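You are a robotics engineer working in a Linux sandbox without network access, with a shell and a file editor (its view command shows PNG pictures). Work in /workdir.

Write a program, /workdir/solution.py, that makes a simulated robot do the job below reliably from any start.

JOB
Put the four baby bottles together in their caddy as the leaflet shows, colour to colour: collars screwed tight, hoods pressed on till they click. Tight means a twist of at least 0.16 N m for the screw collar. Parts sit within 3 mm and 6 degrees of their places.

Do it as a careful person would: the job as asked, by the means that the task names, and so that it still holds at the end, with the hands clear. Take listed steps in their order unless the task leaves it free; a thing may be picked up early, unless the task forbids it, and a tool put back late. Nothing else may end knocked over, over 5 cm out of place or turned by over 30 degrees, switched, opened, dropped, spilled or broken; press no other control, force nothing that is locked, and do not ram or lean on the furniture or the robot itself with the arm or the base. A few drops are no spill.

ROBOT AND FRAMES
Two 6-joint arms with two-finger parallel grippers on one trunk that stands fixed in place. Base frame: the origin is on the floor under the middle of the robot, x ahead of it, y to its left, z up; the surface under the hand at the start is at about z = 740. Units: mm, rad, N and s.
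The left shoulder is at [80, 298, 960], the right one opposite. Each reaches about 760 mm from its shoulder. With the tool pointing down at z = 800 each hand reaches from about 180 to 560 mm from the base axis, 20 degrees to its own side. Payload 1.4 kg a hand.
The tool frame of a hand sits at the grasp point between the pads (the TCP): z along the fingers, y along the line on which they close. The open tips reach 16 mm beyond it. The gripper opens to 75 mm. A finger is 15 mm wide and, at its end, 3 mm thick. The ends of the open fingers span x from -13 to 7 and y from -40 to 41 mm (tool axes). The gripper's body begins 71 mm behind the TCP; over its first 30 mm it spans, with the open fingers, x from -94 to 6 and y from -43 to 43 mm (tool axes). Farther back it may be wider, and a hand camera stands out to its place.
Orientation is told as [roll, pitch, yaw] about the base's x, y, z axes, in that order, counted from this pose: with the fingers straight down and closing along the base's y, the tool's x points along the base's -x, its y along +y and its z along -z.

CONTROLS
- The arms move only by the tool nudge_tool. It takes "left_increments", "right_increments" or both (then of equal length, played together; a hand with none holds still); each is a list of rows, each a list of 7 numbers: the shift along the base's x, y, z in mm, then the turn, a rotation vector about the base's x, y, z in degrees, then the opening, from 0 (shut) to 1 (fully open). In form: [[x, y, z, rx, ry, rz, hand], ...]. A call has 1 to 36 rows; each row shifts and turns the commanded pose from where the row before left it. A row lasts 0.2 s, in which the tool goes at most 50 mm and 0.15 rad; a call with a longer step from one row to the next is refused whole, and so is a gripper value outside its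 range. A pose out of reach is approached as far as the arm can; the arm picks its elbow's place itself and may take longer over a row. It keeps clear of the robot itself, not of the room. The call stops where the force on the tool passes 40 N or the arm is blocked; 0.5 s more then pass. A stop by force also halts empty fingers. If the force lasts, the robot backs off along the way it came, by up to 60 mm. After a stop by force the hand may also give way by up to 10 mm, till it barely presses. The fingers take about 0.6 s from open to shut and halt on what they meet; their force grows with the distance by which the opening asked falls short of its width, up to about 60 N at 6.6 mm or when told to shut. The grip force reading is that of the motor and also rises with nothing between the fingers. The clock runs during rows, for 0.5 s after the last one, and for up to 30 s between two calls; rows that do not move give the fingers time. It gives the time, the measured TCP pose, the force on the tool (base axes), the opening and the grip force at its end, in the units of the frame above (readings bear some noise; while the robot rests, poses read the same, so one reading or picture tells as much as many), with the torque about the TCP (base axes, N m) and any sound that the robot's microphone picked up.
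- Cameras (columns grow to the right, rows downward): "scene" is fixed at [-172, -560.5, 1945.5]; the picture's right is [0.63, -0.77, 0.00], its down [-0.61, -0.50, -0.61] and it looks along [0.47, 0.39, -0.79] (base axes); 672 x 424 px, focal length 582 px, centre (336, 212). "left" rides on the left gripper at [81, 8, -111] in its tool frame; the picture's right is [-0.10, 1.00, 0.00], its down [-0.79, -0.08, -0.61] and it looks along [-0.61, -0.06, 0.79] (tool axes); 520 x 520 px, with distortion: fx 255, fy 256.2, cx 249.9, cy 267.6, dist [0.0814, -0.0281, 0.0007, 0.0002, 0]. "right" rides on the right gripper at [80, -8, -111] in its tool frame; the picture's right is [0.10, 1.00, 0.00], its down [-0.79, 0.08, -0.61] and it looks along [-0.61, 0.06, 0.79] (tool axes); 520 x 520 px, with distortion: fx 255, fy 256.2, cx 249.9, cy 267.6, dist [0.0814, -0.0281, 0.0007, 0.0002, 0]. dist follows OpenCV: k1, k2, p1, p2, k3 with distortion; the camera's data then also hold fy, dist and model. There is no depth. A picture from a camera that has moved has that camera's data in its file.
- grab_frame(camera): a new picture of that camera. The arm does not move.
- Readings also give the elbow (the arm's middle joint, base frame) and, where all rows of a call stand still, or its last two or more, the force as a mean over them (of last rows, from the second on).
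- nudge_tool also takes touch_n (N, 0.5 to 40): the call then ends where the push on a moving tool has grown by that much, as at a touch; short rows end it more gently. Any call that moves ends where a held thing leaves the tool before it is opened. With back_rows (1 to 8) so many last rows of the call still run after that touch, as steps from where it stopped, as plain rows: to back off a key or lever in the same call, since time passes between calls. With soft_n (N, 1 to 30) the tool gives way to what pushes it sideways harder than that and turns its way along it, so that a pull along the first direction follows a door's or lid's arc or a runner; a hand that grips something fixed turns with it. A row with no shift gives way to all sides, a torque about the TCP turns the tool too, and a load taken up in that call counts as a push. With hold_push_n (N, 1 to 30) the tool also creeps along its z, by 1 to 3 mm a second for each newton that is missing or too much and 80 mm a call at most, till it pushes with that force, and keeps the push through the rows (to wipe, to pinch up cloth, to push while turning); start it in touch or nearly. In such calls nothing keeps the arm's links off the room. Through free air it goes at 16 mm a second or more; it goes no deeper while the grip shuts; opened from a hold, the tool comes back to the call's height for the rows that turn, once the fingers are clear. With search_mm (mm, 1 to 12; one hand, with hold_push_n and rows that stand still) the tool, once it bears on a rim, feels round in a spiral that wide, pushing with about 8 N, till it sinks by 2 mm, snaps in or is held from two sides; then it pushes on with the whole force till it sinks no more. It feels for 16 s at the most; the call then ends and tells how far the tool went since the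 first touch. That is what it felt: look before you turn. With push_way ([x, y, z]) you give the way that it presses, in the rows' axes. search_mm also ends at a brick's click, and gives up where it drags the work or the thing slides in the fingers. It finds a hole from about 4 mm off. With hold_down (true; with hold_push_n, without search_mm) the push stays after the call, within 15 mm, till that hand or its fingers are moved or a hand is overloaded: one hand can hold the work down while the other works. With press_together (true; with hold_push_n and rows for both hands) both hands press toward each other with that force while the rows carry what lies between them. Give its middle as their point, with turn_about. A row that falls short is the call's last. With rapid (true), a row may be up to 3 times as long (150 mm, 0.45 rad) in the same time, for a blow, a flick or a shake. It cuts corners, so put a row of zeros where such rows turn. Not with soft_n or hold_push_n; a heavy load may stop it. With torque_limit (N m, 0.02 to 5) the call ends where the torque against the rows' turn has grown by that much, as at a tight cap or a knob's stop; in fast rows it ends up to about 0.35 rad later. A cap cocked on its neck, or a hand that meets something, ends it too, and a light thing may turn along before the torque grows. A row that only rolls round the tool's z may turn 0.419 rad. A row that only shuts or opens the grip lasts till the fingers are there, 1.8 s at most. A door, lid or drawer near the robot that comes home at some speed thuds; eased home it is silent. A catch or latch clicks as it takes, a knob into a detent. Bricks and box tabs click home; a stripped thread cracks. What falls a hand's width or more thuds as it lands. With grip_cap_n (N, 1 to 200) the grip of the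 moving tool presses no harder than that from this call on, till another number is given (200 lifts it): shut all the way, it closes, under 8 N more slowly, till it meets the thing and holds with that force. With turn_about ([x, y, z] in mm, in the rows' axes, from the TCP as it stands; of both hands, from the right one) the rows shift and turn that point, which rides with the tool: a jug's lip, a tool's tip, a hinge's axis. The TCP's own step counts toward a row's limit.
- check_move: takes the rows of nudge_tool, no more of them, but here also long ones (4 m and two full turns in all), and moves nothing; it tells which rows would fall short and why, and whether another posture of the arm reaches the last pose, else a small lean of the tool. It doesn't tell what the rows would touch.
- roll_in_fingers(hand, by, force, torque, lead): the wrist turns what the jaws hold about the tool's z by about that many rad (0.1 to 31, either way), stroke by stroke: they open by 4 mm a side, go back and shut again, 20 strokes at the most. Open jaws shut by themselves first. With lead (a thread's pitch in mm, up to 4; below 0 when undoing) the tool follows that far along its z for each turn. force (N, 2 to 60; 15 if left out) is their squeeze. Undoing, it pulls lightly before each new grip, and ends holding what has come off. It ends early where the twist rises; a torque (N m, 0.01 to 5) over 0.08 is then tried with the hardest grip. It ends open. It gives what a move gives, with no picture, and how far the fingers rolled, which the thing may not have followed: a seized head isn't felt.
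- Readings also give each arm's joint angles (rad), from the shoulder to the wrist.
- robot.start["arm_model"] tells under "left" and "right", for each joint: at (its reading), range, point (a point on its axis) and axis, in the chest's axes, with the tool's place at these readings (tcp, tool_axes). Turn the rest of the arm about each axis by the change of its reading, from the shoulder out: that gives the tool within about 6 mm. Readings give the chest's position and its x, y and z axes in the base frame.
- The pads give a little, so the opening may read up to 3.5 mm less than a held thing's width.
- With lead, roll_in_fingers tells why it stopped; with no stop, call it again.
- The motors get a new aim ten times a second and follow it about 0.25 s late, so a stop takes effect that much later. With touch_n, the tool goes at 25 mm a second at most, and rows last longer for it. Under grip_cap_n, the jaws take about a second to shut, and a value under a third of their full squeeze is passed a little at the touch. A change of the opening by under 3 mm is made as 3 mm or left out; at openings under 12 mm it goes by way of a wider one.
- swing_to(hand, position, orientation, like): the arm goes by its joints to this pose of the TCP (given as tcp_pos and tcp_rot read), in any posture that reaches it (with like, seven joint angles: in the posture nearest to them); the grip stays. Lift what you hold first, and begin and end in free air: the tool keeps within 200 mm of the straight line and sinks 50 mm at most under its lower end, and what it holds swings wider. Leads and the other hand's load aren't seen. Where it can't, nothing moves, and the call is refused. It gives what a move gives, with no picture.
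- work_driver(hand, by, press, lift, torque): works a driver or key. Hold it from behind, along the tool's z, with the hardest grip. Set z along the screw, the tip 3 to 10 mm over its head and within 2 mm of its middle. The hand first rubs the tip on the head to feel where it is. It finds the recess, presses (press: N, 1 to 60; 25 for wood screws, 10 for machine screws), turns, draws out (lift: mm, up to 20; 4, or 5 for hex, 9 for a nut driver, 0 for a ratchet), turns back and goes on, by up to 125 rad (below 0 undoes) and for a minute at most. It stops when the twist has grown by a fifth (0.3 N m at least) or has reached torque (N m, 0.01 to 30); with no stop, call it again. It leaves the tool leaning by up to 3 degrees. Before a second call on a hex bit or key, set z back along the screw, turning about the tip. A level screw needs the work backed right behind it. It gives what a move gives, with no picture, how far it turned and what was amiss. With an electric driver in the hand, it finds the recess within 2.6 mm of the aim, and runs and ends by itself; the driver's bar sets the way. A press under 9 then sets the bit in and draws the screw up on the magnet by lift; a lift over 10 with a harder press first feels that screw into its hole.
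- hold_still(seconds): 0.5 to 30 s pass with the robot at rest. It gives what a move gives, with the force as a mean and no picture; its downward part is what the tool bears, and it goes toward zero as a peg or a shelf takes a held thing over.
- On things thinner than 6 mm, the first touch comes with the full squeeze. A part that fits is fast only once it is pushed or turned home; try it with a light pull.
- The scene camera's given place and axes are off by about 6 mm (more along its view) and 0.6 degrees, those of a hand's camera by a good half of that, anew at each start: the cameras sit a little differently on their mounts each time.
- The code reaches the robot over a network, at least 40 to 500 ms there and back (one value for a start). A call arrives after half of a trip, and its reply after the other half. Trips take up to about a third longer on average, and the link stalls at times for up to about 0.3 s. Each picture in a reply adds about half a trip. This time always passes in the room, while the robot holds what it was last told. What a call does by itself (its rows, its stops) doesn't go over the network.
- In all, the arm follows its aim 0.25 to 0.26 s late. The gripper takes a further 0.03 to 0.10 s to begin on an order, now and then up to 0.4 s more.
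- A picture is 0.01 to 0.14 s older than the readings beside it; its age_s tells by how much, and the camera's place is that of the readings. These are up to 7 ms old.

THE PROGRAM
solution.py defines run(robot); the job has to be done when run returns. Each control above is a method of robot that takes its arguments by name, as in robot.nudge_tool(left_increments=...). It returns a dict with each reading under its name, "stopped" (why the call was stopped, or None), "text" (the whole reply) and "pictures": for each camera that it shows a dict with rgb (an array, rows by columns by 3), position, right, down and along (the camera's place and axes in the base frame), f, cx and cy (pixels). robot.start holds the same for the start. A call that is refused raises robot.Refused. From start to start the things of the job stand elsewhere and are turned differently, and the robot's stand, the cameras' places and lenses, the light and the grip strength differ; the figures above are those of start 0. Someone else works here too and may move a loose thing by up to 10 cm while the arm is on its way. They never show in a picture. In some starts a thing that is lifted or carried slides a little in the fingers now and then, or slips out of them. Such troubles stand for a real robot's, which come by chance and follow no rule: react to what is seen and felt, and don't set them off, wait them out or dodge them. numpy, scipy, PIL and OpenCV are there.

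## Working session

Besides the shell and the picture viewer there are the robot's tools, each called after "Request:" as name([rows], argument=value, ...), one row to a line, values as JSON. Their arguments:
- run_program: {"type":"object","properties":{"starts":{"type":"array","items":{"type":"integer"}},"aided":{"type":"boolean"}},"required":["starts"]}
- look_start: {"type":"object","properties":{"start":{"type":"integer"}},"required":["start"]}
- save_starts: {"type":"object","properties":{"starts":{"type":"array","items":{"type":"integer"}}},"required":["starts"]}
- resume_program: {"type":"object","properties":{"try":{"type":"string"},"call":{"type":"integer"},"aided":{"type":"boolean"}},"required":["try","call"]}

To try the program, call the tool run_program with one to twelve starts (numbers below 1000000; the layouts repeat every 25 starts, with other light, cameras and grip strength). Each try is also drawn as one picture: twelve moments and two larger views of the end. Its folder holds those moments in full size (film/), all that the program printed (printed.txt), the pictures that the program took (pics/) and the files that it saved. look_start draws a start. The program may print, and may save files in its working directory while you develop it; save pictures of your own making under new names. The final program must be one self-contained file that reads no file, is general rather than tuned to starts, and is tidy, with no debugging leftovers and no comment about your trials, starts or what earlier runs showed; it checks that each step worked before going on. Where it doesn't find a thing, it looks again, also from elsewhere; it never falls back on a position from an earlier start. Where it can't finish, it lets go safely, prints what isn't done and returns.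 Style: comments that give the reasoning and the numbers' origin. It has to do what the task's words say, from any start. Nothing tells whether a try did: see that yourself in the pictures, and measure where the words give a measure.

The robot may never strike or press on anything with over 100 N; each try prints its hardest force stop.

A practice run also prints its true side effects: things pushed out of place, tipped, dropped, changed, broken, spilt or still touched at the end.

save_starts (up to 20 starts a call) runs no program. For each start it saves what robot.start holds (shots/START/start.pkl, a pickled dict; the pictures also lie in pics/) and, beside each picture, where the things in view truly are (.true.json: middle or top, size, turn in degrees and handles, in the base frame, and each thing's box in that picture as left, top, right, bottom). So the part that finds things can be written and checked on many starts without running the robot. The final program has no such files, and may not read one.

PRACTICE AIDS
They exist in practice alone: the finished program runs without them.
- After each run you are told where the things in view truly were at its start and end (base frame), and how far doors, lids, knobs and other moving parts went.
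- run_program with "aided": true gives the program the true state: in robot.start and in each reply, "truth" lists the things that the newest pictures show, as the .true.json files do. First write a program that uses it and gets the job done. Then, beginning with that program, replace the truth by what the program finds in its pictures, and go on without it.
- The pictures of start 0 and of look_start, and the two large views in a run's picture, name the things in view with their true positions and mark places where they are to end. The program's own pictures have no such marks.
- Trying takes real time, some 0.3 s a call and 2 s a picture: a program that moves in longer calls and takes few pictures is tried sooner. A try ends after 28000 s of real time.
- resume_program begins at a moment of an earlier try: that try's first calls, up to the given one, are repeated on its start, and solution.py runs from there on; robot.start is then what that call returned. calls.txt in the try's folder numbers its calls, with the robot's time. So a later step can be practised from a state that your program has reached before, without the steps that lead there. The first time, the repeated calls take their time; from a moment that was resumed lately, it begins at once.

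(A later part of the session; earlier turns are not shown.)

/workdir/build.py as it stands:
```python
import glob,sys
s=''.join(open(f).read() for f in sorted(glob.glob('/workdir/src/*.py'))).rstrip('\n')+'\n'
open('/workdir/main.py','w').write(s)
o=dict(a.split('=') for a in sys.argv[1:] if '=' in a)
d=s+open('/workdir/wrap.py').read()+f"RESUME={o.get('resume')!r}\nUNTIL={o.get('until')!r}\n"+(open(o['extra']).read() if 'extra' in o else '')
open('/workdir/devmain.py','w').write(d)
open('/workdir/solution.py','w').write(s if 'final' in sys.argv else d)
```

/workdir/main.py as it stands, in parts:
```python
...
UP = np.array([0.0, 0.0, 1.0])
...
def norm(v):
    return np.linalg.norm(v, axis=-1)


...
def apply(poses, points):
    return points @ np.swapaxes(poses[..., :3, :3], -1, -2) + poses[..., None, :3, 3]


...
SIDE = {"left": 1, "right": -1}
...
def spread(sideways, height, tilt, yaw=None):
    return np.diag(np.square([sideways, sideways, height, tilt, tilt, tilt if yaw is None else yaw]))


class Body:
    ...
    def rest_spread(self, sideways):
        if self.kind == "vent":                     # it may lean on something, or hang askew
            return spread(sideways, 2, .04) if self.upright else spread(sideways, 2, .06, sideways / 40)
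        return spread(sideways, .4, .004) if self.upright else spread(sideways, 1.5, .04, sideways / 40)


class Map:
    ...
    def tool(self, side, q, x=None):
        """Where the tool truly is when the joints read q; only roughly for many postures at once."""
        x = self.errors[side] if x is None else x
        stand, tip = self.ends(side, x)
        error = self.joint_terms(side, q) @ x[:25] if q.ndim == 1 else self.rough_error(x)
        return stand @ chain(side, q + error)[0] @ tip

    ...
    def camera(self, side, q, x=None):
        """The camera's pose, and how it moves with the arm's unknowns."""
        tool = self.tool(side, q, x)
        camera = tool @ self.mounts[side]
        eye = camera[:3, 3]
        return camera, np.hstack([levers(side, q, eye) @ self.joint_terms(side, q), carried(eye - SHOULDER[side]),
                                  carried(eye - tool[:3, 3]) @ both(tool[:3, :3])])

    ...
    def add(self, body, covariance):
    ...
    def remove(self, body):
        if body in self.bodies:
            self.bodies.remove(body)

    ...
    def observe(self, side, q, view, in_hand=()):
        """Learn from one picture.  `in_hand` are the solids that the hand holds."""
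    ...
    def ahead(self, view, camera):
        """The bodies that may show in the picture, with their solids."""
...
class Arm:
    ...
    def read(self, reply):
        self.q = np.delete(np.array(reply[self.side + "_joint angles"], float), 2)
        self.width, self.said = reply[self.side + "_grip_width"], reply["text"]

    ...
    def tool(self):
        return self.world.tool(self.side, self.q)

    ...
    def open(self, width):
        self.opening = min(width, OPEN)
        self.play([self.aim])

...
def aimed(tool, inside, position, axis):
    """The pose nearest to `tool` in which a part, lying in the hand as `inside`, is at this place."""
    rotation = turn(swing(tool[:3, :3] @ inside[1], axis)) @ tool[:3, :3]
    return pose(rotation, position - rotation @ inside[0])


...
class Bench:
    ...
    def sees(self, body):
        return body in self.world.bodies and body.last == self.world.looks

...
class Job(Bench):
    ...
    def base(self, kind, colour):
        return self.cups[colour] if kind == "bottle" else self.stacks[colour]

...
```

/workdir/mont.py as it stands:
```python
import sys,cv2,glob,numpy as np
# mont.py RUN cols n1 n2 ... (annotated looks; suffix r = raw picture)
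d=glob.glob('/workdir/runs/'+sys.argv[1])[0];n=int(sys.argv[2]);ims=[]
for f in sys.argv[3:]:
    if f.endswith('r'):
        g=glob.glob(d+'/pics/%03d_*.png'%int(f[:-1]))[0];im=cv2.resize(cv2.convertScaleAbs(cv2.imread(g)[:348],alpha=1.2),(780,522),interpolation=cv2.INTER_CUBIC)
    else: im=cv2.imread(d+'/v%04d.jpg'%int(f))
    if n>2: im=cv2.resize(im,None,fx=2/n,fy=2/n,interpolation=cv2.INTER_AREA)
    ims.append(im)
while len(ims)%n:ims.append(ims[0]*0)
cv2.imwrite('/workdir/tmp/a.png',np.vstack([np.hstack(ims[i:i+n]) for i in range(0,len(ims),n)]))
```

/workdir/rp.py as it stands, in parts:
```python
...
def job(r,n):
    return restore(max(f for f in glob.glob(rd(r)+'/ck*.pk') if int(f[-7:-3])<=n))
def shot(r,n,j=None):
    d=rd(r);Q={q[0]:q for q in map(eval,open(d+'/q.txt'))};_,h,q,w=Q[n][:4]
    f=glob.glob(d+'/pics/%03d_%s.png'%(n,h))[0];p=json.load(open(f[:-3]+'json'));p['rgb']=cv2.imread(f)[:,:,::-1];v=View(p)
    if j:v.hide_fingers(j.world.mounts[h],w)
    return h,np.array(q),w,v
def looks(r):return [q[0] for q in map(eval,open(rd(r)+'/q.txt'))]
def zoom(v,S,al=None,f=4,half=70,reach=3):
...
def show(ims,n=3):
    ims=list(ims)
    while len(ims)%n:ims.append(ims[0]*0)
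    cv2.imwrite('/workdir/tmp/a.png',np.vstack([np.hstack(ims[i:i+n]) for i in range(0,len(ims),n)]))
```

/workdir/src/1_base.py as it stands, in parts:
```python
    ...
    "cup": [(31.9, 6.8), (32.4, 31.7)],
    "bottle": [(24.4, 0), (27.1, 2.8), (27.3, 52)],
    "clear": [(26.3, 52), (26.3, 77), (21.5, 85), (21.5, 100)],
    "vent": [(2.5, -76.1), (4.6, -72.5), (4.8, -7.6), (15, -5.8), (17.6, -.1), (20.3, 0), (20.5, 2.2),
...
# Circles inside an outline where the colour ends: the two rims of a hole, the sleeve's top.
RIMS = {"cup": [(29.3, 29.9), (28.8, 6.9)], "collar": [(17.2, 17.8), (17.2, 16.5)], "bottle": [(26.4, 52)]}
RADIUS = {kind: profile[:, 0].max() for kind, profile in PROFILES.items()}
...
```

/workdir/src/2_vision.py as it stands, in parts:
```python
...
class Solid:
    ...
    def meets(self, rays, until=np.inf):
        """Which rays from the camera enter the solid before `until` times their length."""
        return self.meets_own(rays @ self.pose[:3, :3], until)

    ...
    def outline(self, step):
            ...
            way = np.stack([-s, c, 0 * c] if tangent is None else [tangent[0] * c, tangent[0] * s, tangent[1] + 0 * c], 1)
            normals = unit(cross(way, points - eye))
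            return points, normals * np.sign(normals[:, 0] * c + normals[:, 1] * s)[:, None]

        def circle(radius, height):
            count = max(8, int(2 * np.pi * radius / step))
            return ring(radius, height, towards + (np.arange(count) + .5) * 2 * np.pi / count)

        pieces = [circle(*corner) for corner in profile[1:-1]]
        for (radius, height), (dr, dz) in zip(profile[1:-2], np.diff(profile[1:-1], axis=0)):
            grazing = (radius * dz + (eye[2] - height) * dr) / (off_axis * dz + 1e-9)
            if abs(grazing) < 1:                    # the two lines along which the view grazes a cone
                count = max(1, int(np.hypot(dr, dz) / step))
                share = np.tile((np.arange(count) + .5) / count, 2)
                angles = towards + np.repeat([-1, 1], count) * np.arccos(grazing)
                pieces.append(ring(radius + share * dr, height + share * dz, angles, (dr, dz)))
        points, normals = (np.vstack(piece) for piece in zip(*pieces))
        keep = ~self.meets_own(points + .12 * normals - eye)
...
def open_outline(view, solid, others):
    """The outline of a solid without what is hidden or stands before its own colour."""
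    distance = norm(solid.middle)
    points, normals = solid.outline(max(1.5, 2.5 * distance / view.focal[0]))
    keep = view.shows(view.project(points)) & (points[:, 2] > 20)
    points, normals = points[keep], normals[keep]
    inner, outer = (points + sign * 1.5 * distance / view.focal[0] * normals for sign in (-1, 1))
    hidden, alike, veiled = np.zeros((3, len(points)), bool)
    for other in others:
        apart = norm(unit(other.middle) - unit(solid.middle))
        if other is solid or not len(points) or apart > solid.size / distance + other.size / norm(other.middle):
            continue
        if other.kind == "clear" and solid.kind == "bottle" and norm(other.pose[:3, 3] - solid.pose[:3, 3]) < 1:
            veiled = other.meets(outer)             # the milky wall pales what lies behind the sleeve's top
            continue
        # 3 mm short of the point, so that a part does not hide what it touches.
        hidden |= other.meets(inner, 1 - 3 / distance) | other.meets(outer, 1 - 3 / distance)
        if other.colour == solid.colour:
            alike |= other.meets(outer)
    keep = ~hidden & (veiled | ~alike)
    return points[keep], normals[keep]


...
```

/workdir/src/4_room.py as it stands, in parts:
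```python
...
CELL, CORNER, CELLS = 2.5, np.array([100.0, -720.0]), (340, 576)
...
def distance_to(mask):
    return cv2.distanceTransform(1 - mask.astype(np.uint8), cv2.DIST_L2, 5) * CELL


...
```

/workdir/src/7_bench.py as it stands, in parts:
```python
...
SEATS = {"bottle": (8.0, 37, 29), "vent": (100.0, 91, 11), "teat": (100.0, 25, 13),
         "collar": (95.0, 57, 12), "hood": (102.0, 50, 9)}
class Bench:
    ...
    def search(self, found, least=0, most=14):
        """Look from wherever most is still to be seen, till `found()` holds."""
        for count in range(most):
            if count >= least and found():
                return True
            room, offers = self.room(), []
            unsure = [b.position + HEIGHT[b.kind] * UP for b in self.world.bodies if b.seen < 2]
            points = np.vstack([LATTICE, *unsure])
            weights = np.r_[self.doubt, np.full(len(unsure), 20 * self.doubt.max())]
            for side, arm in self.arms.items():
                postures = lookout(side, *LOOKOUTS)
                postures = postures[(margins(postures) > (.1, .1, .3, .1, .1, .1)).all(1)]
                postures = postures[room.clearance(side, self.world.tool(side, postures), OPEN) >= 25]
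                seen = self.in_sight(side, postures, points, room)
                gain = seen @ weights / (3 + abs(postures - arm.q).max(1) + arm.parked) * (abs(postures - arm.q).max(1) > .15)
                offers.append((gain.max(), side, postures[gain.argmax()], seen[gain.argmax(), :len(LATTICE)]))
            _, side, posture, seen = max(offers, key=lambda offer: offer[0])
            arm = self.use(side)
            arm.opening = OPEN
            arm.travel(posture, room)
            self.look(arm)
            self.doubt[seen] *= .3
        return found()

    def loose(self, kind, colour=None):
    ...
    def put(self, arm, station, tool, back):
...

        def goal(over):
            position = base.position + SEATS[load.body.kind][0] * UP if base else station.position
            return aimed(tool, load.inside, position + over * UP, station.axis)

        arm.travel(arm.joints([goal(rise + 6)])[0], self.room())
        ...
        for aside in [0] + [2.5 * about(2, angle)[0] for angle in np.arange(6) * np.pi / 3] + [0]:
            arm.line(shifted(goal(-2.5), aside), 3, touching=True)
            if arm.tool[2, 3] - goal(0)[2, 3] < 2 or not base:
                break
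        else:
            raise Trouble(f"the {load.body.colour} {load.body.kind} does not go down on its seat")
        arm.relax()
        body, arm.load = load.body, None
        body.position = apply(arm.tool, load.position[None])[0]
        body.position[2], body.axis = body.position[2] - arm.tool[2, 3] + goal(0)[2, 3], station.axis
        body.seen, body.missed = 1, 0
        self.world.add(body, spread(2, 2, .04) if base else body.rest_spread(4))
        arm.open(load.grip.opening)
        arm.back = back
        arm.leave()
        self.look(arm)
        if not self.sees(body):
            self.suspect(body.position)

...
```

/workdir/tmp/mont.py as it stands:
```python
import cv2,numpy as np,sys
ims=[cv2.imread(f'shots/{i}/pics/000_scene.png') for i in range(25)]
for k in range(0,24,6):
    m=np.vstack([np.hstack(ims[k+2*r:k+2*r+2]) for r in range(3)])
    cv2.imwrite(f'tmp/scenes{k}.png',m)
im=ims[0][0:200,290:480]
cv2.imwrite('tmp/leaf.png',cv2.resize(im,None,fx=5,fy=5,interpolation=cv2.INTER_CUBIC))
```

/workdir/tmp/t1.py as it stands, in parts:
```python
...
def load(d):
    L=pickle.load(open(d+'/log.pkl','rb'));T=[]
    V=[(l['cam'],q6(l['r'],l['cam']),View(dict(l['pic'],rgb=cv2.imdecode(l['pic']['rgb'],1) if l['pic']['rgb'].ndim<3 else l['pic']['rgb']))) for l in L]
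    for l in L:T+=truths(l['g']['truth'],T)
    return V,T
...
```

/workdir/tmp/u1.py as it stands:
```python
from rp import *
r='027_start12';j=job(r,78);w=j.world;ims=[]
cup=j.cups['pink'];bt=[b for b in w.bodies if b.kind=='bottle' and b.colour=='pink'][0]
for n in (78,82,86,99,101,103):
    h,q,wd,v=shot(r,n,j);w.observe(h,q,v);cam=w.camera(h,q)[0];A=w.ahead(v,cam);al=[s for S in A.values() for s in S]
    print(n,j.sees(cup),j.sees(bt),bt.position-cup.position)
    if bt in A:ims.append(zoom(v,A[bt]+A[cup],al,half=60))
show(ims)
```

View /workdir/tmp/a.png

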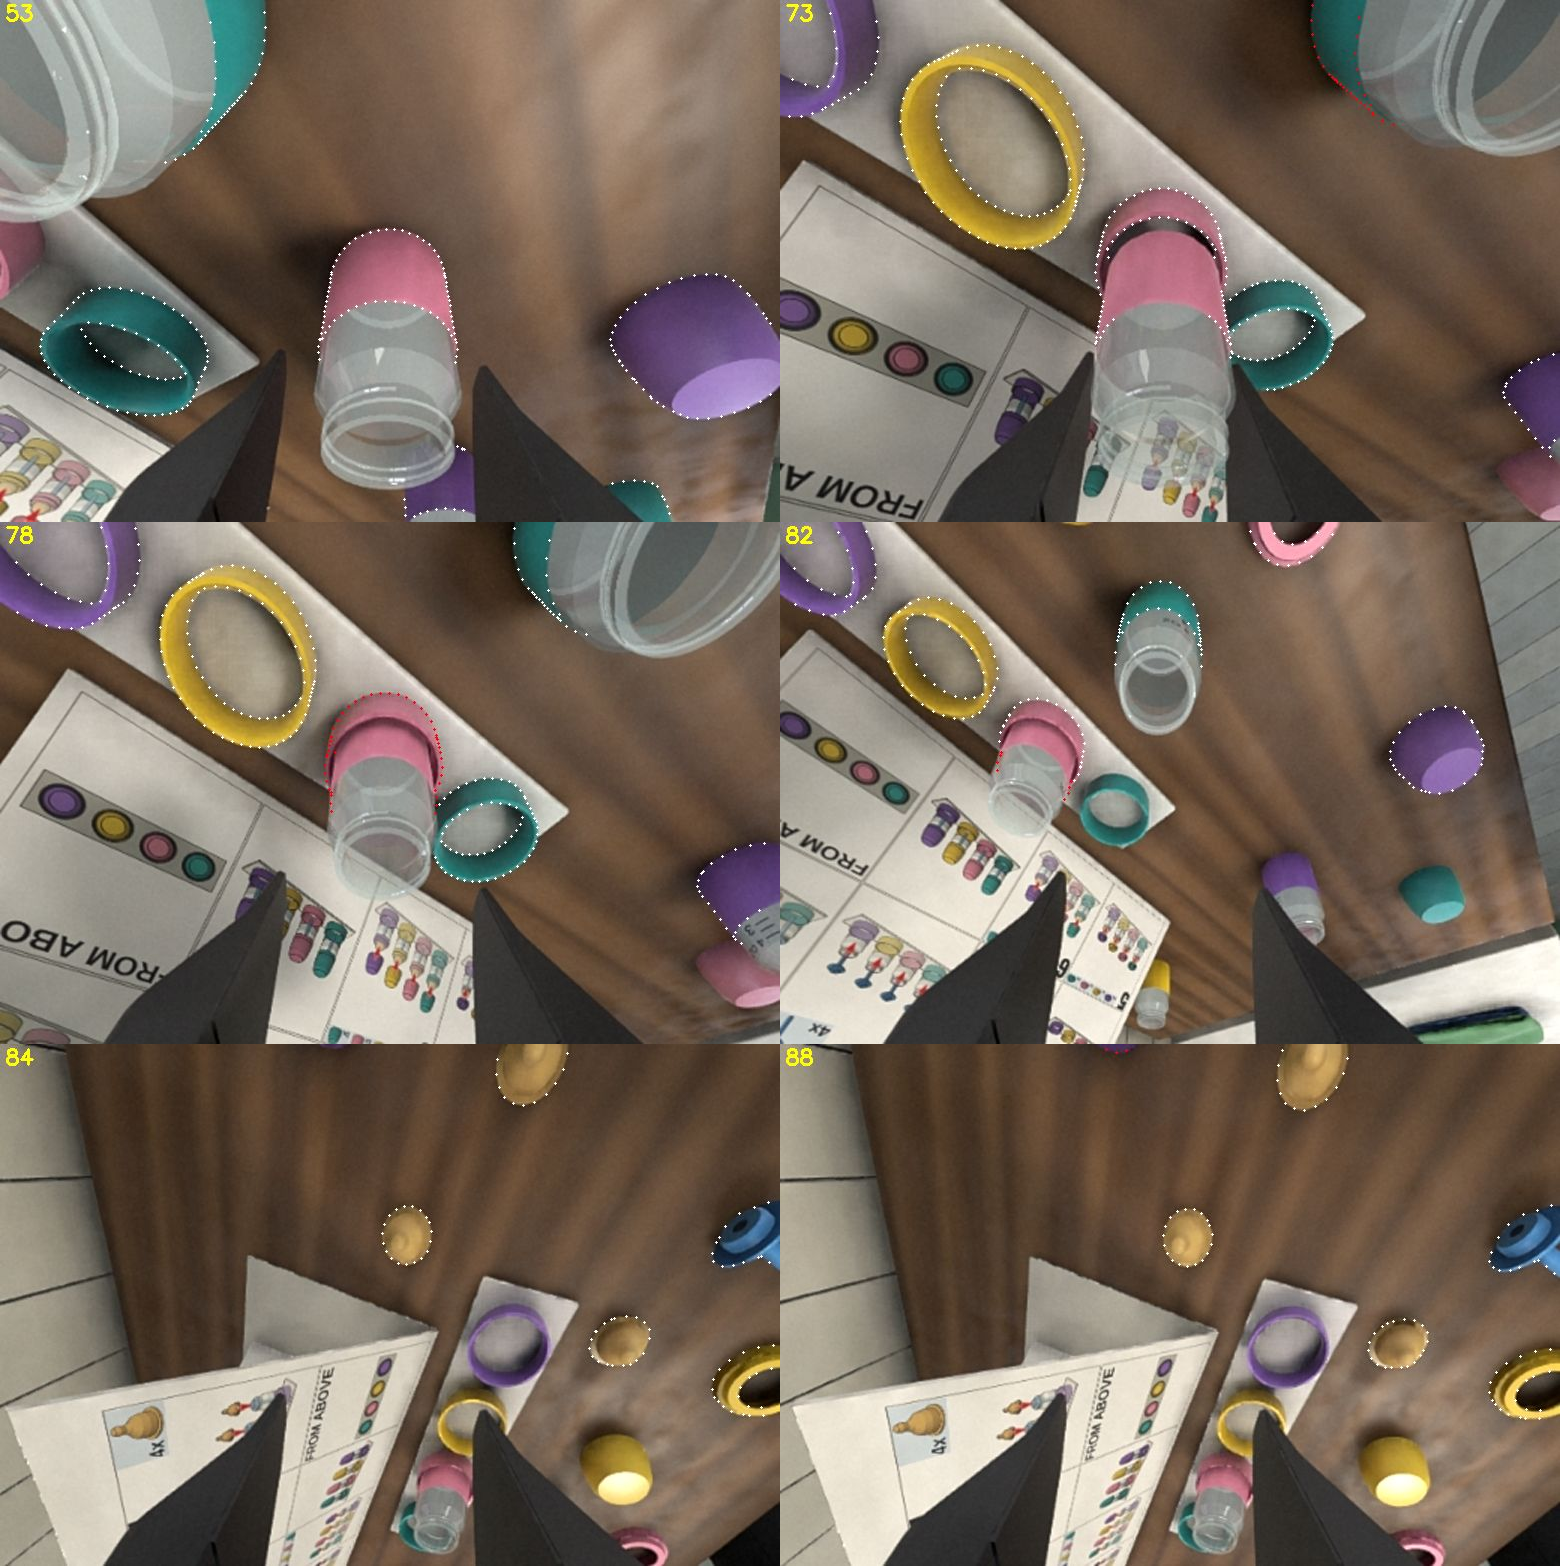

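```bash
cd /workdir && ls runs/027_start12/pics | grep png | tr '\n' ' '; echo; cat runs/027_start12/pics/$(ls runs/027_start12/pics | grep left.json | sed -n 2p); sed -n 1,8p runs/027_start12/calls.txt; sed -n 76,80p runs/027_start12/calls.txt
```

```text
000_left.png 000_right.png 000_scene.png 006_left.png 008_left.png 011_left.png 014_left.png 016_left.png 019_left.png 022_left.png 024_left.png 029_right.png 031_right.png 034_right.png 036_right.png 039_right.png 041_right.png 044_right.png 046_right.png 050_right.png 052_right.png 056_left.png 061_right.png 063_right.png 069_right.png 077_right.png 080_right.png 090_right.png 092_right.png 098_right.png 101_right.png 103_right.png 106_right.png 108_right.png 111_right.png 113_right.png 115_right.png 119_left.png 121_left.png 124_left.png 126_left.png 129_left.png 131_left.png 134_left.png 136_left.png 138_left.png 140_left.png 143_left.png 145_left.png 147_left.png 149_left.png 152_left.png 154_left.png 156_left.png 158_left.png 160_left.png 163_left.png 165_left.png 167_left.png 169_left.png 172_left.png 174_left.png 176_left.png 178_left.png 180_left.png 183_left.png 185_left.png 187_left.png 189_left.png 191_left.png 194_left.png 196_left.png 198_left.png 200_left.png 202_left.png 205_left.png 207_left.png 209_left.png 211_left.png 213_left.png 215_left.png 218_left.png 220_left.png 222_left.png 224_left.png 226_left.png 228_left.png 231_left.png 233_left.png 235_left.png 237_left.png 239_left.png 241_left.png 244_left.png 246_left.png 248_left.png 250_left.png 252_left.png 254_left.png 256_left.png 259_left.png 261_left.png 263_left.png 265_left.png 267_left.png 269_left.png 272_left.png 274_left.png 276_left.png 278_left.png 280_left.png 282_left.png 284_left.png 287_left.png 289_left.png 291_left.png 293_left.png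 295_left.png 297_left.png 299_left.png 301_left.png 304_left.png 306_left.png 308_left.png 310_left.png 312_left.png 314_left.png 316_left.png 318_left.png 321_left.png 323_left.png 325_left.png 327_left.png 329_left.png 331_left.png 333_left.png 335_left.png 337_left.png 340_left.png 342_left.png 344_left.png 346_left.png 
{"position": [180.6, 392.4, 1069.5], "right": [-0.4899, 0.8718, 0.0023], "down": [0.6892, 0.3856, 0.6133], "along": [0.5338, 0.3021, -0.7898], "f": 255.0, "cx": 249.9, "cy": 267.6, "fy": 256.2, "dist": [0.0814, -0.0281, 0.0007, 0.0002, 0], "model": "radial", "age_s": 0.032}1 3.0 s nudge_tool
2 4.2 s swing_to
3 7.8 s nudge_tool
4 8.9 s swing_to
5 9.3 s grab_frame
6 12.5 s nudge_tool
7 12.9 s grab_frame
8 16.6 s nudge_tool
76 142.0 s nudge_tool
77 144.4 s nudge_tool
78 144.8 s grab_frame
79 148.0 s nudge_tool
80 148.3 s grab_frame
```

```bash
cd /workdir && python3 - <<'E'
p='/workdir/rp.py';s=open(p).read()
s=s.replace("f=glob.glob(d+'/pics/%03d_%s.png'%(n,h))[0];","f=picfile(d,n);")
s=s.replace("def shot(","""def picfile(d,n):
    G=[int(l.split()[0]) for l in open(d+'/calls.txt') if 'grab_frame' in l]
    F=sorted((f for f in glob.glob(d+'/pics/*.png') if not f.split('/')[-1].startswith('000_')),key=lambda f:int(f.split('/')[-1].split('_')[0]))
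    return F[G.index(n)-len(G)]
def shot(""")
open(p,'w').write(s)
p='/workdir/mont.py';s=open(p).read()
s=s.replace("g=glob.glob(d+'/pics/%03d_*.png'%int(f[:-1]))[0];","from rp import picfile;g=picfile(d,int(f[:-1]));")
open(p,'w').write(s)
E
cat > py <<'E'
#!/bin/bash
OMP_NUM_THREADS=1 PYTHONPATH=$PYTHONPATH:/workdir exec python3 "$@"
E
chmod +x py; ./py tmp/u1.py
```

```text
78 False False [1.43 0.87 8.05]
82 True False [2.45 1.65 8.07]
86 False False [2.41 1.62 8.09]
99 True False [1.29 0.85 8.08]
101 True False [1.5  0.89 8.1 ]
103 True False [1.67 0.73 8.12]
```

View /workdir/tmp/a.png

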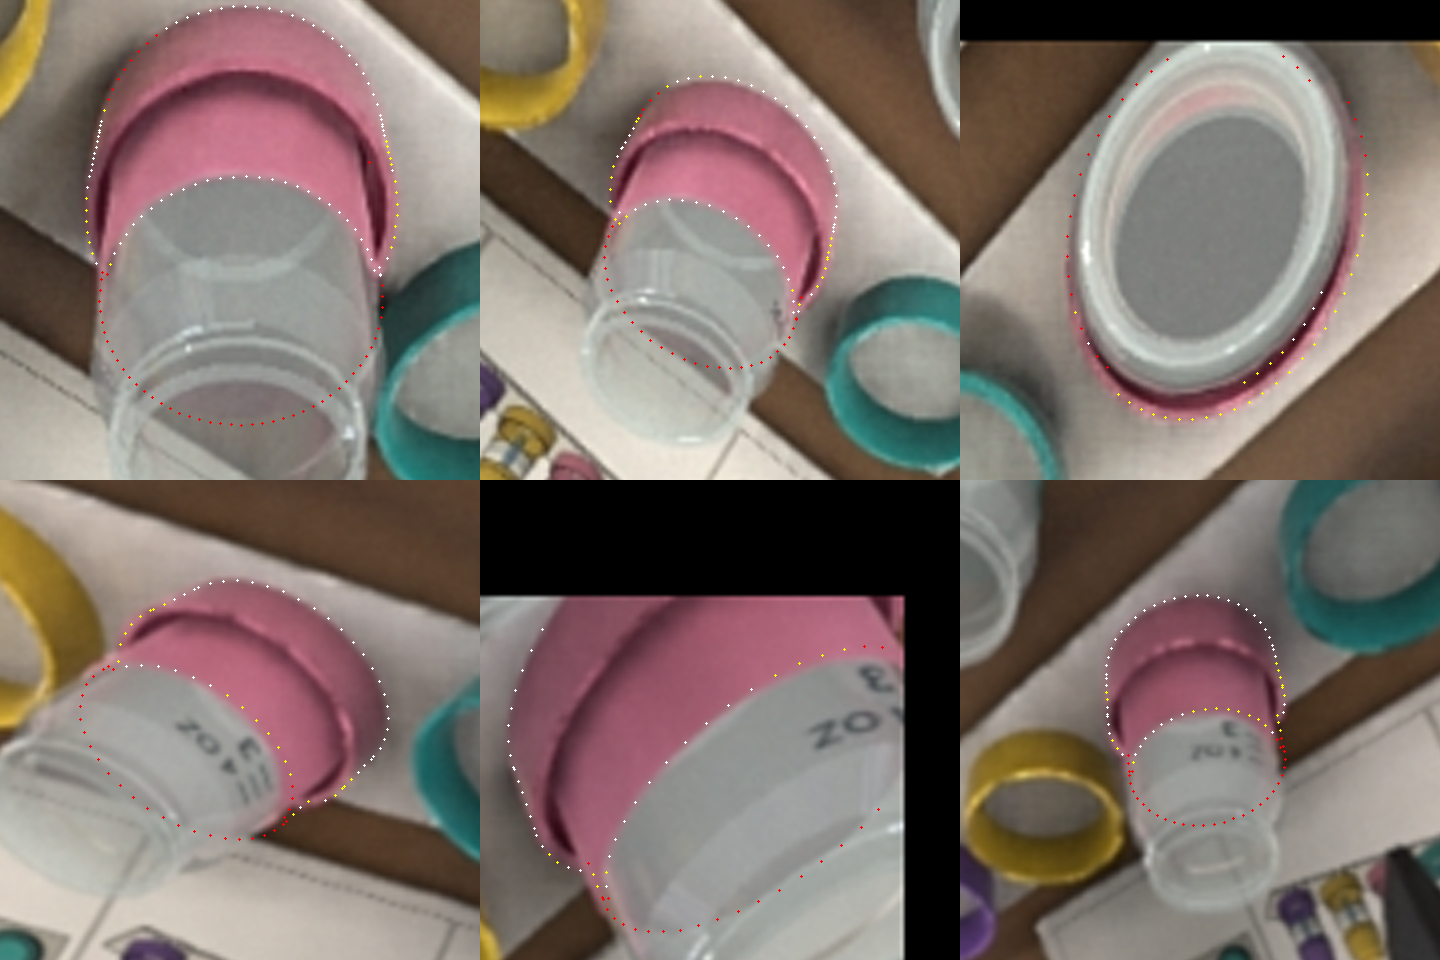

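```bash
cd /workdir && python3 - <<'E'
p='/workdir/src/2_vision.py';s=open(p).read()
s=s.replace('''        pieces = [circle(*corner) for corner in profile[1:-1]]
''','''        pieces = [circle(*corner) for corner in profile[1:-2 if self.kind == "bottle" else -1]]
''')
s=s.replace('''            veiled = other.meets(outer)             # the milky wall pales what lies behind the sleeve's top
''','''            veiled = other.meets(outer)             # the milky wall pales what lies behind the sleeve's top
            hidden |= other.meets(inner, 1 - 12 / distance)
''')
open(p,'w').write(s)
p='/workdir/src/4_room.py';s=open(p).read()
s=s.replace("return cv2.distanceTransform(1 - mask.astype(np.uint8), cv2.DIST_L2, 5) * CELL","return np.minimum(cv2.distanceTransform(1 - mask.astype(np.uint8), cv2.DIST_L2, 5), 1000) * CELL")
open(p,'w').write(s)
p='/workdir/src/7_bench.py';s=open(p).read()
s=s.replace('''        body.position = apply(arm.tool, load.position[None])[0]
        body.position[2], body.axis = body.position[2] - arm.tool[2, 3] + goal(0)[2, 3], station.axis
        body.seen, body.missed = 1, 0
        self.world.add(body, spread(2, 2, .04) if base else body.rest_spread(4))
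''','''        body.position, body.axis = np.r_[apply(arm.tool, load.position[None])[0, :2], place()[2]], station.axis
        body.seen, body.missed = 1, 0
        self.world.add(body, spread(2, 2, .04) if base and body.kind != "bottle" else body.rest_spread(3))
''').replace('''        def goal(over):
            position = base.position + SEATS[load.body.kind][0] * UP if base else station.position
            return aimed(tool, load.inside, position + over * UP, station.axis)
''','''        def place():
            return base.position + SEATS[load.body.kind][0] * UP if base else station.position

        def goal(over):
            return aimed(tool, load.inside, place() + over * UP, station.axis)
''')
s=s.replace('''            self.doubt[seen] *= .3
        return found()''','''            self.doubt[seen] *= .3
            visited.append(np.r_[SIDE[side], posture])
        return found()''').replace('''        for count in range(most):
            if count >= least''','''        visited = [np.r_[SIDE[side], arm.q] for side, arm in self.arms.items()]
        for count in range(most):
            if count >= least''').replace(''' * (abs(postures - arm.q).max(1) > .15)
''','''
                for other in visited:               # what was not made out from there will not be now
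                    gain *= np.minimum(abs(np.c_[np.full(len(gain), SIDE[side]), postures] - other).max(1) / .6, 1) ** 2
''')
open(p,'w').write(s)
E
python3 build.py until=collar; ./py tmp/u1.py
```

```text
78 False True [0.25 2.75 7.81]
82 True True [1.33 5.92 8.46]
86 False False [1.26 5.89 8.62]
99 True False [0.06 4.95 8.61]
101 True False [0.24 5.07 8.65]
103 True False [0.37 4.9  8.6 ]
```

```bash
cd /workdir && cat > tmp/u1.py <<'E'
from rp import *
r='027_start12';j=job(r,78);w=j.world;ims=[]
cup=j.cups['pink'];bt=[b for b in w.bodies if b.kind=='bottle' and b.colour=='pink'][0]
w.remove(bt);w.add(bt,bt.rest_spread(3))
for n in looks(r)[10:60]:
    if n<78:continue
    h,q,wd,v=shot(r,n,j);w.observe(h,q,v);cam=w.camera(h,q)[0];A=w.ahead(v,cam);al=[s for S in A.values() for s in S]
    if bt in A:
        print(n,j.sees(cup),j.sees(bt),bt.position-cup.position,np.degrees(bt.axis[:2]),norm(A[bt][0].middle).round())
        if len(ims)<12:ims.append(zoom(v,A[bt]+A[cup],al,half=48))
show(ims,4)
E
./py tmp/u1.py
```

```text
78 False True [1.48 0.21 8.05] [ 0.02 -0.04] 230.0
80 False True [1.5  0.33 8.14] [ 0.04 -0.06] 363.0
82 True True [2.13 0.97 8.37] [ 0.06 -0.07] 363.0
84 True False [2.06 0.99 8.38] [ 0.06 -0.07] 436.0
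86 False False [2.01 0.99 8.43] [ 0.06 -0.07] 324.0
88 True False [1.93 0.91 8.44] [ 0.06 -0.07] 438.0
90 False False [1.92 0.9  8.47] [ 0.06 -0.07] 357.0
92 True False [1.92 0.9  8.47] [ 0.06 -0.07] 432.0
95 False False [1.92 0.9  8.47] [ 0.06 -0.07] 466.0
97 True True [ 0.89 -0.82  9.59] [0.14 0.01] 378.0
99 True True [ 0.49 -0.73  9.85] [0.13 0.01] 423.0
101 True True [ 0.52 -0.43  9.93] [ 0.07 -0.08] 365.0
103 True True [ 0.64 -0.57 10.  ] [ 0.07 -0.08] 387.0
105 True True [ 0.79 -0.58  9.95] [ 0.01 -0.08] 347.0
107 True True [ 0.73 -0.6  10.06] [ 0.02 -0.07] 488.0
109 True True [ 0.67 -0.64 10.03] [ 0.07 -0.03] 448.0
111 True True [ 0.65 -0.72 10.01] [0.07 0.01] 377.0
113 True True [ 0.65 -0.74  9.96] [0.06 0.03] 445.0
115 True True [ 0.68 -0.75 10.01] [0.05 0.03] 487.0
117 False False [ 0.68 -0.75 10.01] [0.04 0.03] 467.0
119 True True [ 0.68 -0.76 10.02] [0.06 0.03] 419.0
121 False False [ 0.68 -0.77 10.02] [0.06 0.03] 466.0
123 True True [ 0.6  -0.75 10.03] [0.12 0.03] 379.0
125 False False [ 0.6  -0.75 10.03] [0.11 0.03] 465.0
127 True True [ 0.59 -0.77 10.06] [0.13 0.04] 378.0
129 True True [ 0.51 -0.77 10.06] [0.19 0.05] 421.0
131 True True [ 0.51 -0.78 10.05] [0.19 0.05] 464.0
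133 True True [ 0.5  -0.78 10.06] [0.18 0.06] 420.0
135 True True [ 0.5  -0.8  10.05] [0.19 0.06] 464.0
137 True True [ 0.42 -0.79 10.06] [0.24 0.07] 420.0
139 True True [ 0.39 -0.81 10.04] [0.26 0.08] 464.0
141 True True [ 0.39 -0.81 10.05] [0.26 0.08] 421.0
143 True True [ 0.3  -0.83 10.02] [0.33 0.11] 463.0
145 True True [ 0.32 -0.85 10.  ] [0.34 0.12] 420.0
147 True True [ 0.31 -0.86 10.  ] [0.34 0.13] 463.0
149 True True [ 0.33 -0.86 10.  ] [0.32 0.13] 422.0
151 True True [ 0.3  -0.87  9.99] [0.35 0.14] 463.0
153 True True [ 0.31 -0.86 10.  ] [0.33 0.13] 420.0
155 True False [ 0.33 -0.87 10.  ] [0.33 0.14] 462.0
157 True True [ 0.36 -0.85  9.99] [0.3  0.13] 420.0
159 True False [ 0.36 -0.85  9.99] [0.3  0.13] 462.0
161 True True [ 0.39 -0.84 10.  ] [0.27 0.13] 421.0
163 True True [ 0.38 -0.84 10.  ] [0.28 0.13] 464.0
165 True True [ 0.35 -0.84  9.99] [0.3  0.13] 421.0
167 True True [ 0.34 -0.84  9.99] [0.31 0.14] 464.0
169 True True [ 0.35 -0.83 10.  ] [0.3  0.14] 420.0
171 True True [ 0.33 -0.85  9.99] [0.32 0.15] 464.0
173 True True [ 0.3  -0.84 10.  ] [0.34 0.16] 420.0
175 True True [ 0.27 -0.85  9.99] [0.36 0.16] 463.0
177 True True [ 0.26 -0.85 10.  ] [0.37 0.16] 420.0
```

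```bash
cd /workdir && sed -i 's/(27.3, 52)\]/(27.3, 54)]/; s/"clear": \[(26.3, 52)/"clear": [(26.3, 54)/; s/"bottle": \[(26.4, 52)\]/"bottle": [(26.6, 54)]/' src/1_base.py && python3 build.py until=collar && ./py tmp/u1.py | sed -n '1,3p;10,12p;50p'
cat > lg <<'E'
#!/bin/bash
# lg RUN [from] [to] [pattern]
awk -v a=${2:-0} -v b=${3:-99999} '($1+0>=a && $1+0<=b) || $1!~/^[0-9]+$/' /workdir/runs/$1/log.txt | grep -E "${4:-.}" | sed -E 's/ +/ /g; s/\[ /[/g; s/ \]/]/g; s/true-est/T/g' | cut -c1-${W:-230}
E
chmod +x lg
```

```text
78 False True [ 1.13 -0.13  7.92] [-0.04 -0.02] 230.0
80 False True [ 1.13 -0.09  7.96] [-0.03 -0.03] 362.0
82 True True [1.72 0.69 8.1 ] [-0.02 -0.04] 362.0
97 False True [2.25 0.39 8.78] [-0.88 -0.04] 379.0
99 True True [ 1.1  -0.27  9.  ] [-0.89 -0.05] 424.0
101 True True [ 1.3  -0.25  8.99] [-0.94 -0.05] 365.0
177 True True [ 1.08 -1.02  8.58] [-0.4   0.42] 421.0
```

Request:
resume_program(try="027_start12", call=0, aided=true)

```text
refused: call: 1 to 303 in that try
```

```bash
cd /workdir && (for i in $(seq 200); do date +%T; ps -eo rss,pcpu,cmd --sort=-rss | head -4 | cut -c1-80; sleep 10; done > tmp/mon.txt 2>&1 &)
```

```text
(no output)
```

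Request:
run_program(starts=[12,0,5], aided=true)

```text
start 12: the program ran to its end; ended at 1404 s after 854 calls; force stops 0; side effects: none; picture: runs/028_start12/film.png
truly, at the start (base frame, mm): bottle caddy middle [482.0, -90.0, 756.0], turned -90.0 degrees; baby bottle middle [360.0, -39.0, 790.0], turned -79.0 degrees; vent tube middle [544.0, -555.0, 753.0], turned -76.0 degrees; teat middle [272.0, -315.0, 760.0], turned -85.0 degrees; baby bottle middle [355.0, 74.0, 790.0], turned -128.0 degrees; vent tube middle [456.0, -559.0, 753.0], turned -66.0 degrees; teat middle [541.0, -379.0, 760.0], turned 64.0 degrees; baby bottle middle [674.0, 293.0, 790.0], turned 121.0 degrees; vent tube middle [341.0, -315.0, 753.0], turned 74.0 degrees; teat middle [398.0, -237.0, 760.0], turned 39.0 degrees; baby bottle middle [402.0, 231.0, 790.0], turned 36.0 degrees; vent tube middle [267.0, -540.0, 753.0], turned -174.0 degrees; teat middle [593.0, -269.0, 760.0], turned 96.0 degrees; screw collar middle [253.0, -389.0, 749.0], turned -17.0 degrees; bottle hood middle [292.0, 360.0, 764.0], turned -180.0 degrees; screw collar middle [261.0, -33.0, 749.0], turned 122.0 degrees
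truly, at the end (base frame, mm): bottle caddy middle [482.0, -90.0, 756.0], turned -90.0 degrees; baby bottle middle [482.0, 34.0, 798.0], turned -78.0 degrees; vent tube middle [483.0, -213.0, 816.0], turned 175.0 degrees; teat middle [485.0, -131.0, 870.0], turned -51.0 degrees; baby bottle middle [483.0, -48.0, 798.0], turned -150.0 degrees; vent tube middle [483.0, -48.0, 816.0], turned 57.0 degrees; teat middle [483.0, -213.0, 870.0], turned 89.0 degrees; baby bottle middle [484.0, -131.0, 798.0], turned 64.0 degrees; vent tube middle [482.0, 35.0, 816.0], turned 126.0 degrees; teat middle [439.0, -22.0, 756.0], turned -36.0 degrees; baby bottle middle [483.0, -213.0, 798.0], turned -8.0 degrees; vent tube middle [485.0, -131.0, 816.0], turned 77.0 degrees; teat middle [593.0, -269.0, 760.0], turned 96.0 degrees; screw collar middle [253.0, -389.0, 749.0], turned -17.0 degrees; bottle hood middle [292.0, 360.0, 764.0], turned -180.0 degrees; screw collar middle [261.0, -33.0, 749.0], turned 122.0 degrees
Trying again: the tan teat does not go down on its seat.
Trying again: the tan teat does not go down on its seat.
Trying again: the tan teat does not go down on its seat.
Trying again: the tan teat does not go down on its seat.
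Trying again: the tan teat does not go down on its seat.
Trying again: the tan teat does not go down on its seat.
Trying again: a teat is missing.
Trying again: a teat is missing.
Giving up: too many tries went wrong.
Not done on the teal bottle: teat, collar, hood.
Not done on the pink bottle: teat, collar, hood.
Not done on the yellow bottle: collar, hood.
Not done on the purple bottle: collar, hood.
END calls 854 clock 1403 real 818 wait 740

start 0: the program ran to its end; ended at 1368 s after 849 calls; force stops 0; side effects: none; picture: runs/028_start0/film.png
truly, at the start (base frame, mm): bottle caddy middle [560.0, 132.0, 756.0], turned -91.0 degrees; baby bottle middle [493.0, 352.0, 790.0], turned -177.0 degrees; vent tube middle [548.0, -385.0, 753.0], turned 68.0 degrees; teat middle [330.0, -35.0, 760.0], turned 8.0 degrees; baby bottle middle [453.0, 242.0, 790.0], turned 150.0 degrees; vent tube middle [647.0, -384.0, 753.0], turned 136.0 degrees; teat middle [472.0, -18.0, 760.0], turned 119.0 degrees; baby bottle middle [623.0, 359.0, 790.0], turned -49.0 degrees; vent tube middle [582.0, -199.0, 753.0], turned -107.0 degrees; teat middle [661.0, -4.0, 760.0], turned 149.0 degrees; baby bottle middle [752.0, 442.0, 790.0], turned 114.0 degrees; vent tube middle [400.0, -384.0, 753.0], turned 55.0 degrees; teat middle [658.0, -142.0, 760.0], turned 13.0 degrees; screw collar middle [385.0, -123.0, 749.0], turned -92.0 degrees; bottle hood middle [432.0, 532.0, 764.0], turned -18.0 degrees; screw collar middle [466.0, -132.0, 749.0], turned -92.0 degrees
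truly, at the end (base frame, mm): bottle caddy middle [521.0, 151.0, 756.0], turned -107.0 degrees; baby bottle middle [556.0, 270.0, 798.0], turned 175.0 degrees; vent tube middle [556.0, 270.0, 816.0], turned 83.0 degrees; teat middle [330.0, -35.0, 760.0], turned 8.0 degrees; baby bottle middle [535.0, 190.0, 798.0], turned 104.0 degrees; vent tube middle [509.0, 112.0, 816.0], turned 148.0 degrees; teat middle [442.0, 272.0, 752.0], turned 161.0 degrees; baby bottle middle [509.0, 113.0, 798.0], turned -41.0 degrees; vent tube middle [487.0, 33.0, 816.0], turned -177.0 degrees; teat middle [661.0, -4.0, 760.0], turned 149.0 degrees; baby bottle middle [487.0, 33.0, 798.0], turned 75.0 degrees; vent tube middle [535.0, 190.0, 816.0], turned 114.0 degrees; teat middle [658.0, -142.0, 760.0], turned 13.0 degrees; screw collar middle [385.0, -123.0, 749.0], turned -92.0 degrees; bottle hood middle [432.0, 532.0, 764.0], turned -18.0 degrees; screw collar middle [466.0, -132.0, 749.0], turned -92.0 degrees
Trying again: a place is out of reach.
Trying again: the tan teat does not go down on its seat.
Trying again: a teat is missing.
Trying again: a teat is missing.
Trying again: a teat is missing.
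Trying again: a teat is missing.
Trying again: a teat is missing.
Trying again: a teat is missing.
Trying again: a teat is missing.
Giving up: too many tries went wrong.
Not done on the teal bottle: teat, collar, hood.
Not done on the pink bottle: teat, collar, hood.
Not done on the yellow bottle: teat, collar, hood.
Not done on the purple bottle: teat, collar, hood.
END calls 849 clock 1368 real 717 wait 606

start 5: the program ran to its end; ended at 1275 s after 571 calls; force stops 0; side effects: none; picture: runs/028_start5/film.png
truly, at the start (base frame, mm): bottle caddy middle [500.0, 122.0, 756.0], turned 17.0 degrees; baby bottle middle [670.0, 311.0, 790.0], turned 175.0 degrees; vent tube middle [690.0, -328.0, 753.0], turned 57.0 degrees; teat middle [524.0, -95.0, 760.0], turned 109.0 degrees; baby bottle middle [558.0, 282.0, 790.0], turned -33.0 degrees; vent tube middle [382.0, -220.0, 753.0], turned 86.0 degrees; teat middle [519.0, -457.0, 760.0], turned 58.0 degrees; baby bottle middle [693.0, 437.0, 790.0], turned 119.0 degrees; vent tube middle [501.0, -291.0, 793.0], turned 49.0 degrees; teat middle [741.0, -215.0, 760.0], turned -59.0 degrees; baby bottle middle [409.0, 511.0, 790.0], turned 131.0 degrees; vent tube middle [356.0, -446.0, 753.0], turned 149.0 degrees; teat middle [483.0, -26.0, 760.0], turned 86.0 degrees; screw collar middle [540.0, -180.0, 749.0], turned 148.0 degrees; bottle hood middle [520.0, 411.0, 764.0], turned -130.0 degrees; screw collar middle [611.0, -90.0, 749.0], turned -5.0 degrees
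truly, at the end (base frame, mm): bottle caddy middle [464.0, 121.0, 756.0], turned 39.0 degrees; baby bottle middle [371.0, 43.0, 798.0], turned 128.0 degrees; vent tube middle [690.0, -328.0, 753.0], turned 57.0 degrees; teat middle [524.0, -95.0, 760.0], turned 109.0 degrees; baby bottle middle [432.0, 96.0, 798.0], turned -55.0 degrees; vent tube middle [433.0, 95.0, 816.0], turned 149.0 degrees; teat middle [519.0, -457.0, 760.0], turned 58.0 degrees; baby bottle middle [496.0, 146.0, 798.0], turned 59.0 degrees; vent tube middle [371.0, 43.0, 816.0], turned 93.0 degrees; teat middle [741.0, -215.0, 760.0], turned -59.0 degrees; baby bottle middle [561.0, 198.0, 798.0], turned 86.0 degrees; vent tube middle [550.0, 197.0, 820.0], turned 134.0 degrees; teat middle [483.0, -26.0, 760.0], turned 86.0 degrees; screw collar middle [616.0, -206.0, 749.0], turned 151.0 degrees; bottle hood middle [520.0, 411.0, 764.0], turned -130.0 degrees; screw collar middle [611.0, -90.0, 749.0], turned -5.0 degrees
Trying again: the blue vent does not go down on its seat.
Trying again: the right arm stopped: stopped in row 13 (right hand): the held thing left the tool; the commanded pose is now the measured one.
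Trying again: a vent is missing.
Trying again: a vent is missing.
Trying again: a vent is missing.
Trying again: a vent is missing.
Trying again: a vent is missing.
Trying again: a vent is missing.
Giving up: too many tries went wrong.
Not done on the teal bottle: teat, collar, hood.
Not done on the pink bottle: teat, collar, hood.
Not done on the yellow bottle: vent, teat, collar, hood.
Not done on the purple bottle: vent, teat, collar, hood.
END calls 571 clock 1274 real 590 wait 513
```

```bash
cd /workdir && grep -A4 -m3 "19:4[05]" tmp/mon.txt | head -12; ./lg 028_start12 0 9999 '==|TROUBLE|seated|take|!!' | head -70
```

```text
19:40:06
  RSS %CPU CMD
19:40:16
  RSS %CPU CMD
19:40:26
  RSS %CPU CMD
 36 71 == find_all 24 real 30 wait 24
 43 94 == caddy [486.6 -91.5] [504, 494, 458, 435] real 38 wait 31
 43 94 == fit bottle real 38 wait 31
 44 99 take grip 55 lean 12.0 cost 0.0 0.0 seat [486.4 -50.5 747.9]
 85 154 == fit bottle real 66 wait 56
 85 154 seated True [0.9 1.6 8.] pink bottle [487.7 -48.2 747.7] t0 s2
 85 154 == fit bottle real 66 wait 56
 86 160 take grip 55 lean 18.0 cost 0.1 0.1 seat [486.8 32.5 747.9]
 119 207 == fit bottle real 92 wait 80
 119 207 seated True [0.3 0.3 8.2] teal bottle [487.5 33.7 748.] t0 s2
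 119 207 == fit bottle real 92 wait 80
 120 214 take grip 55 lean 42.0 cost 0.4 0.4 seat [487.9 -213. 747.9]
 149 259 == fit bottle real 117 wait 103
 149 259 seated True [1.5 0.4 7.5] purple bottle [489.5 -212.8 747.5] t0 s2
 149 259 == fit bottle real 117 wait 103
 150 264 take grip 55 lean 36.0 cost 0.4 0.4 seat [487.7 -131.1 748.1]
 196 327 == fit bottle real 151 wait 135
 196 327 seated True [1.1 1. 7.6] yellow bottle [489. -130.3 747.8] t0 s2
 196 327 == fit bottle real 151 wait 135
 196 327 == fit vent real 151 wait 135
 197 335 take grip 2.7 lean 60.0 cost 0.3 0.8 seat [487.8 33.3 848.]
 223 375 == fit vent real 176 wait 157
 223 375 seated True [-1.1 0.3 99.7] blue vent [487.3 34. 847.9] t1 s2
 223 375 == fit vent real 176 wait 157
 223 375 take grip 2.7 lean -30.0 cost 0.7 0.6 seat [488.7 -48.3 847.9]
 251 423 == fit vent real 200 wait 179
 251 423 seated True [-0.1 0.1 98.1] blue vent [488.9 -48.3 846.] t1 s2
 251 423 == fit vent real 200 wait 179
 251 423 take grip 2.7 lean -42.0 cost 0.6 0.8 seat [489.9 -213.4 847.7]
 294 486 == fit vent real 234 wait 211
 294 486 seated True [-0.2 -0.1 99.8] blue vent [489.8 -213.3 847.5] t1 s2
 294 486 == fit vent real 234 wait 211
 294 486 take grip 2.7 lean -48.0 cost 1.8 1.1 seat [489.8 -130. 848.1]
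 334 547 == fit vent real 268 wait 242
 334 547 seated True [-0.2 0.3 100.7] blue vent [489.6 -129.5 848.7] t1 s2
 334 547 == fit vent real 268 wait 242
 334 547 == fit teat real 268 wait 242
 334 547 take grip 4.5 lean 12.0 cost 0.0 0.0 seat [489.8 -129.8 848.1]
 378 615 TROUBLE the tan teat does not go down on its seat
 391 636 == fit teat real 335 wait 304
 391 636 take grip 4.5 lean 12.0 cost 0.0 0.0 seat [489.6 -130.2 848.3]
 433 696 TROUBLE the tan teat does not go down on its seat
 450 720 == fit teat real 397 wait 362
 450 720 take grip 4.5 lean 12.0 cost 0.0 0.0 seat [490.6 -130.3 848.4]
 487 772 TROUBLE the tan teat does not go down on its seat
 504 797 == fit teat real 453 wait 413
 504 797 take grip 4.5 lean 12.0 cost 0.0 0.0 seat [490.4 -130.3 848.5]
 548 857 TROUBLE the tan teat does not go down on its seat
 564 881 == fit teat real 524 wait 480
 564 881 take grip 4.5 lean 6.0 cost 0.1 0.0 seat [490.1 -212.6 847.6]
 603 939 TROUBLE the tan teat does not go down on its seat
 615 958 == fit teat real 584 wait 534
 615 958 take grip 4.5 lean 6.0 cost 0.0 0.0 seat [490.5 -212.4 847.6]
 645 1004 == fit teat real 610 wait 558
 645 1004 seated True [-1.2 -0.5 101.7] tan teat [489.4 -212.9 849.3] t1 s2
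 645 1004 == fit teat real 610 wait 558
 645 1004 take grip 4.5 lean 12.0 cost 0.0 0.0 seat [490. -131.2 848.5]
 680 1058 TROUBLE the tan teat does not go down on its seat
 697 1083 == fit teat real 660 wait 604
 697 1083 take grip 4.5 lean 12.0 cost 0.0 0.0 seat [490.7 -131.7 848.5]
 743 1143 == fit teat real 699 wait 641
 743 1143 seated True [0.9 0.7 101.5] tan teat [491.5 -131.1 850.1] t0 s2
 743 1143 == fit teat real 699 wait 641
 743 1143 take grip 4.5 lean 24.0 cost 0.1 0.1 seat [489.5 34.7 848.2]
 786 1203 !! None ['heard: thud']
 788 1206 == fit teat real 732 wait 671
 821 1305 TROUBLE a teat is missing
 821 1305 == fit teat real 775 wait 706
 854 1403 TROUBLE a teat is missing
 854 1403 TROUBLE too many tries went wrong
```

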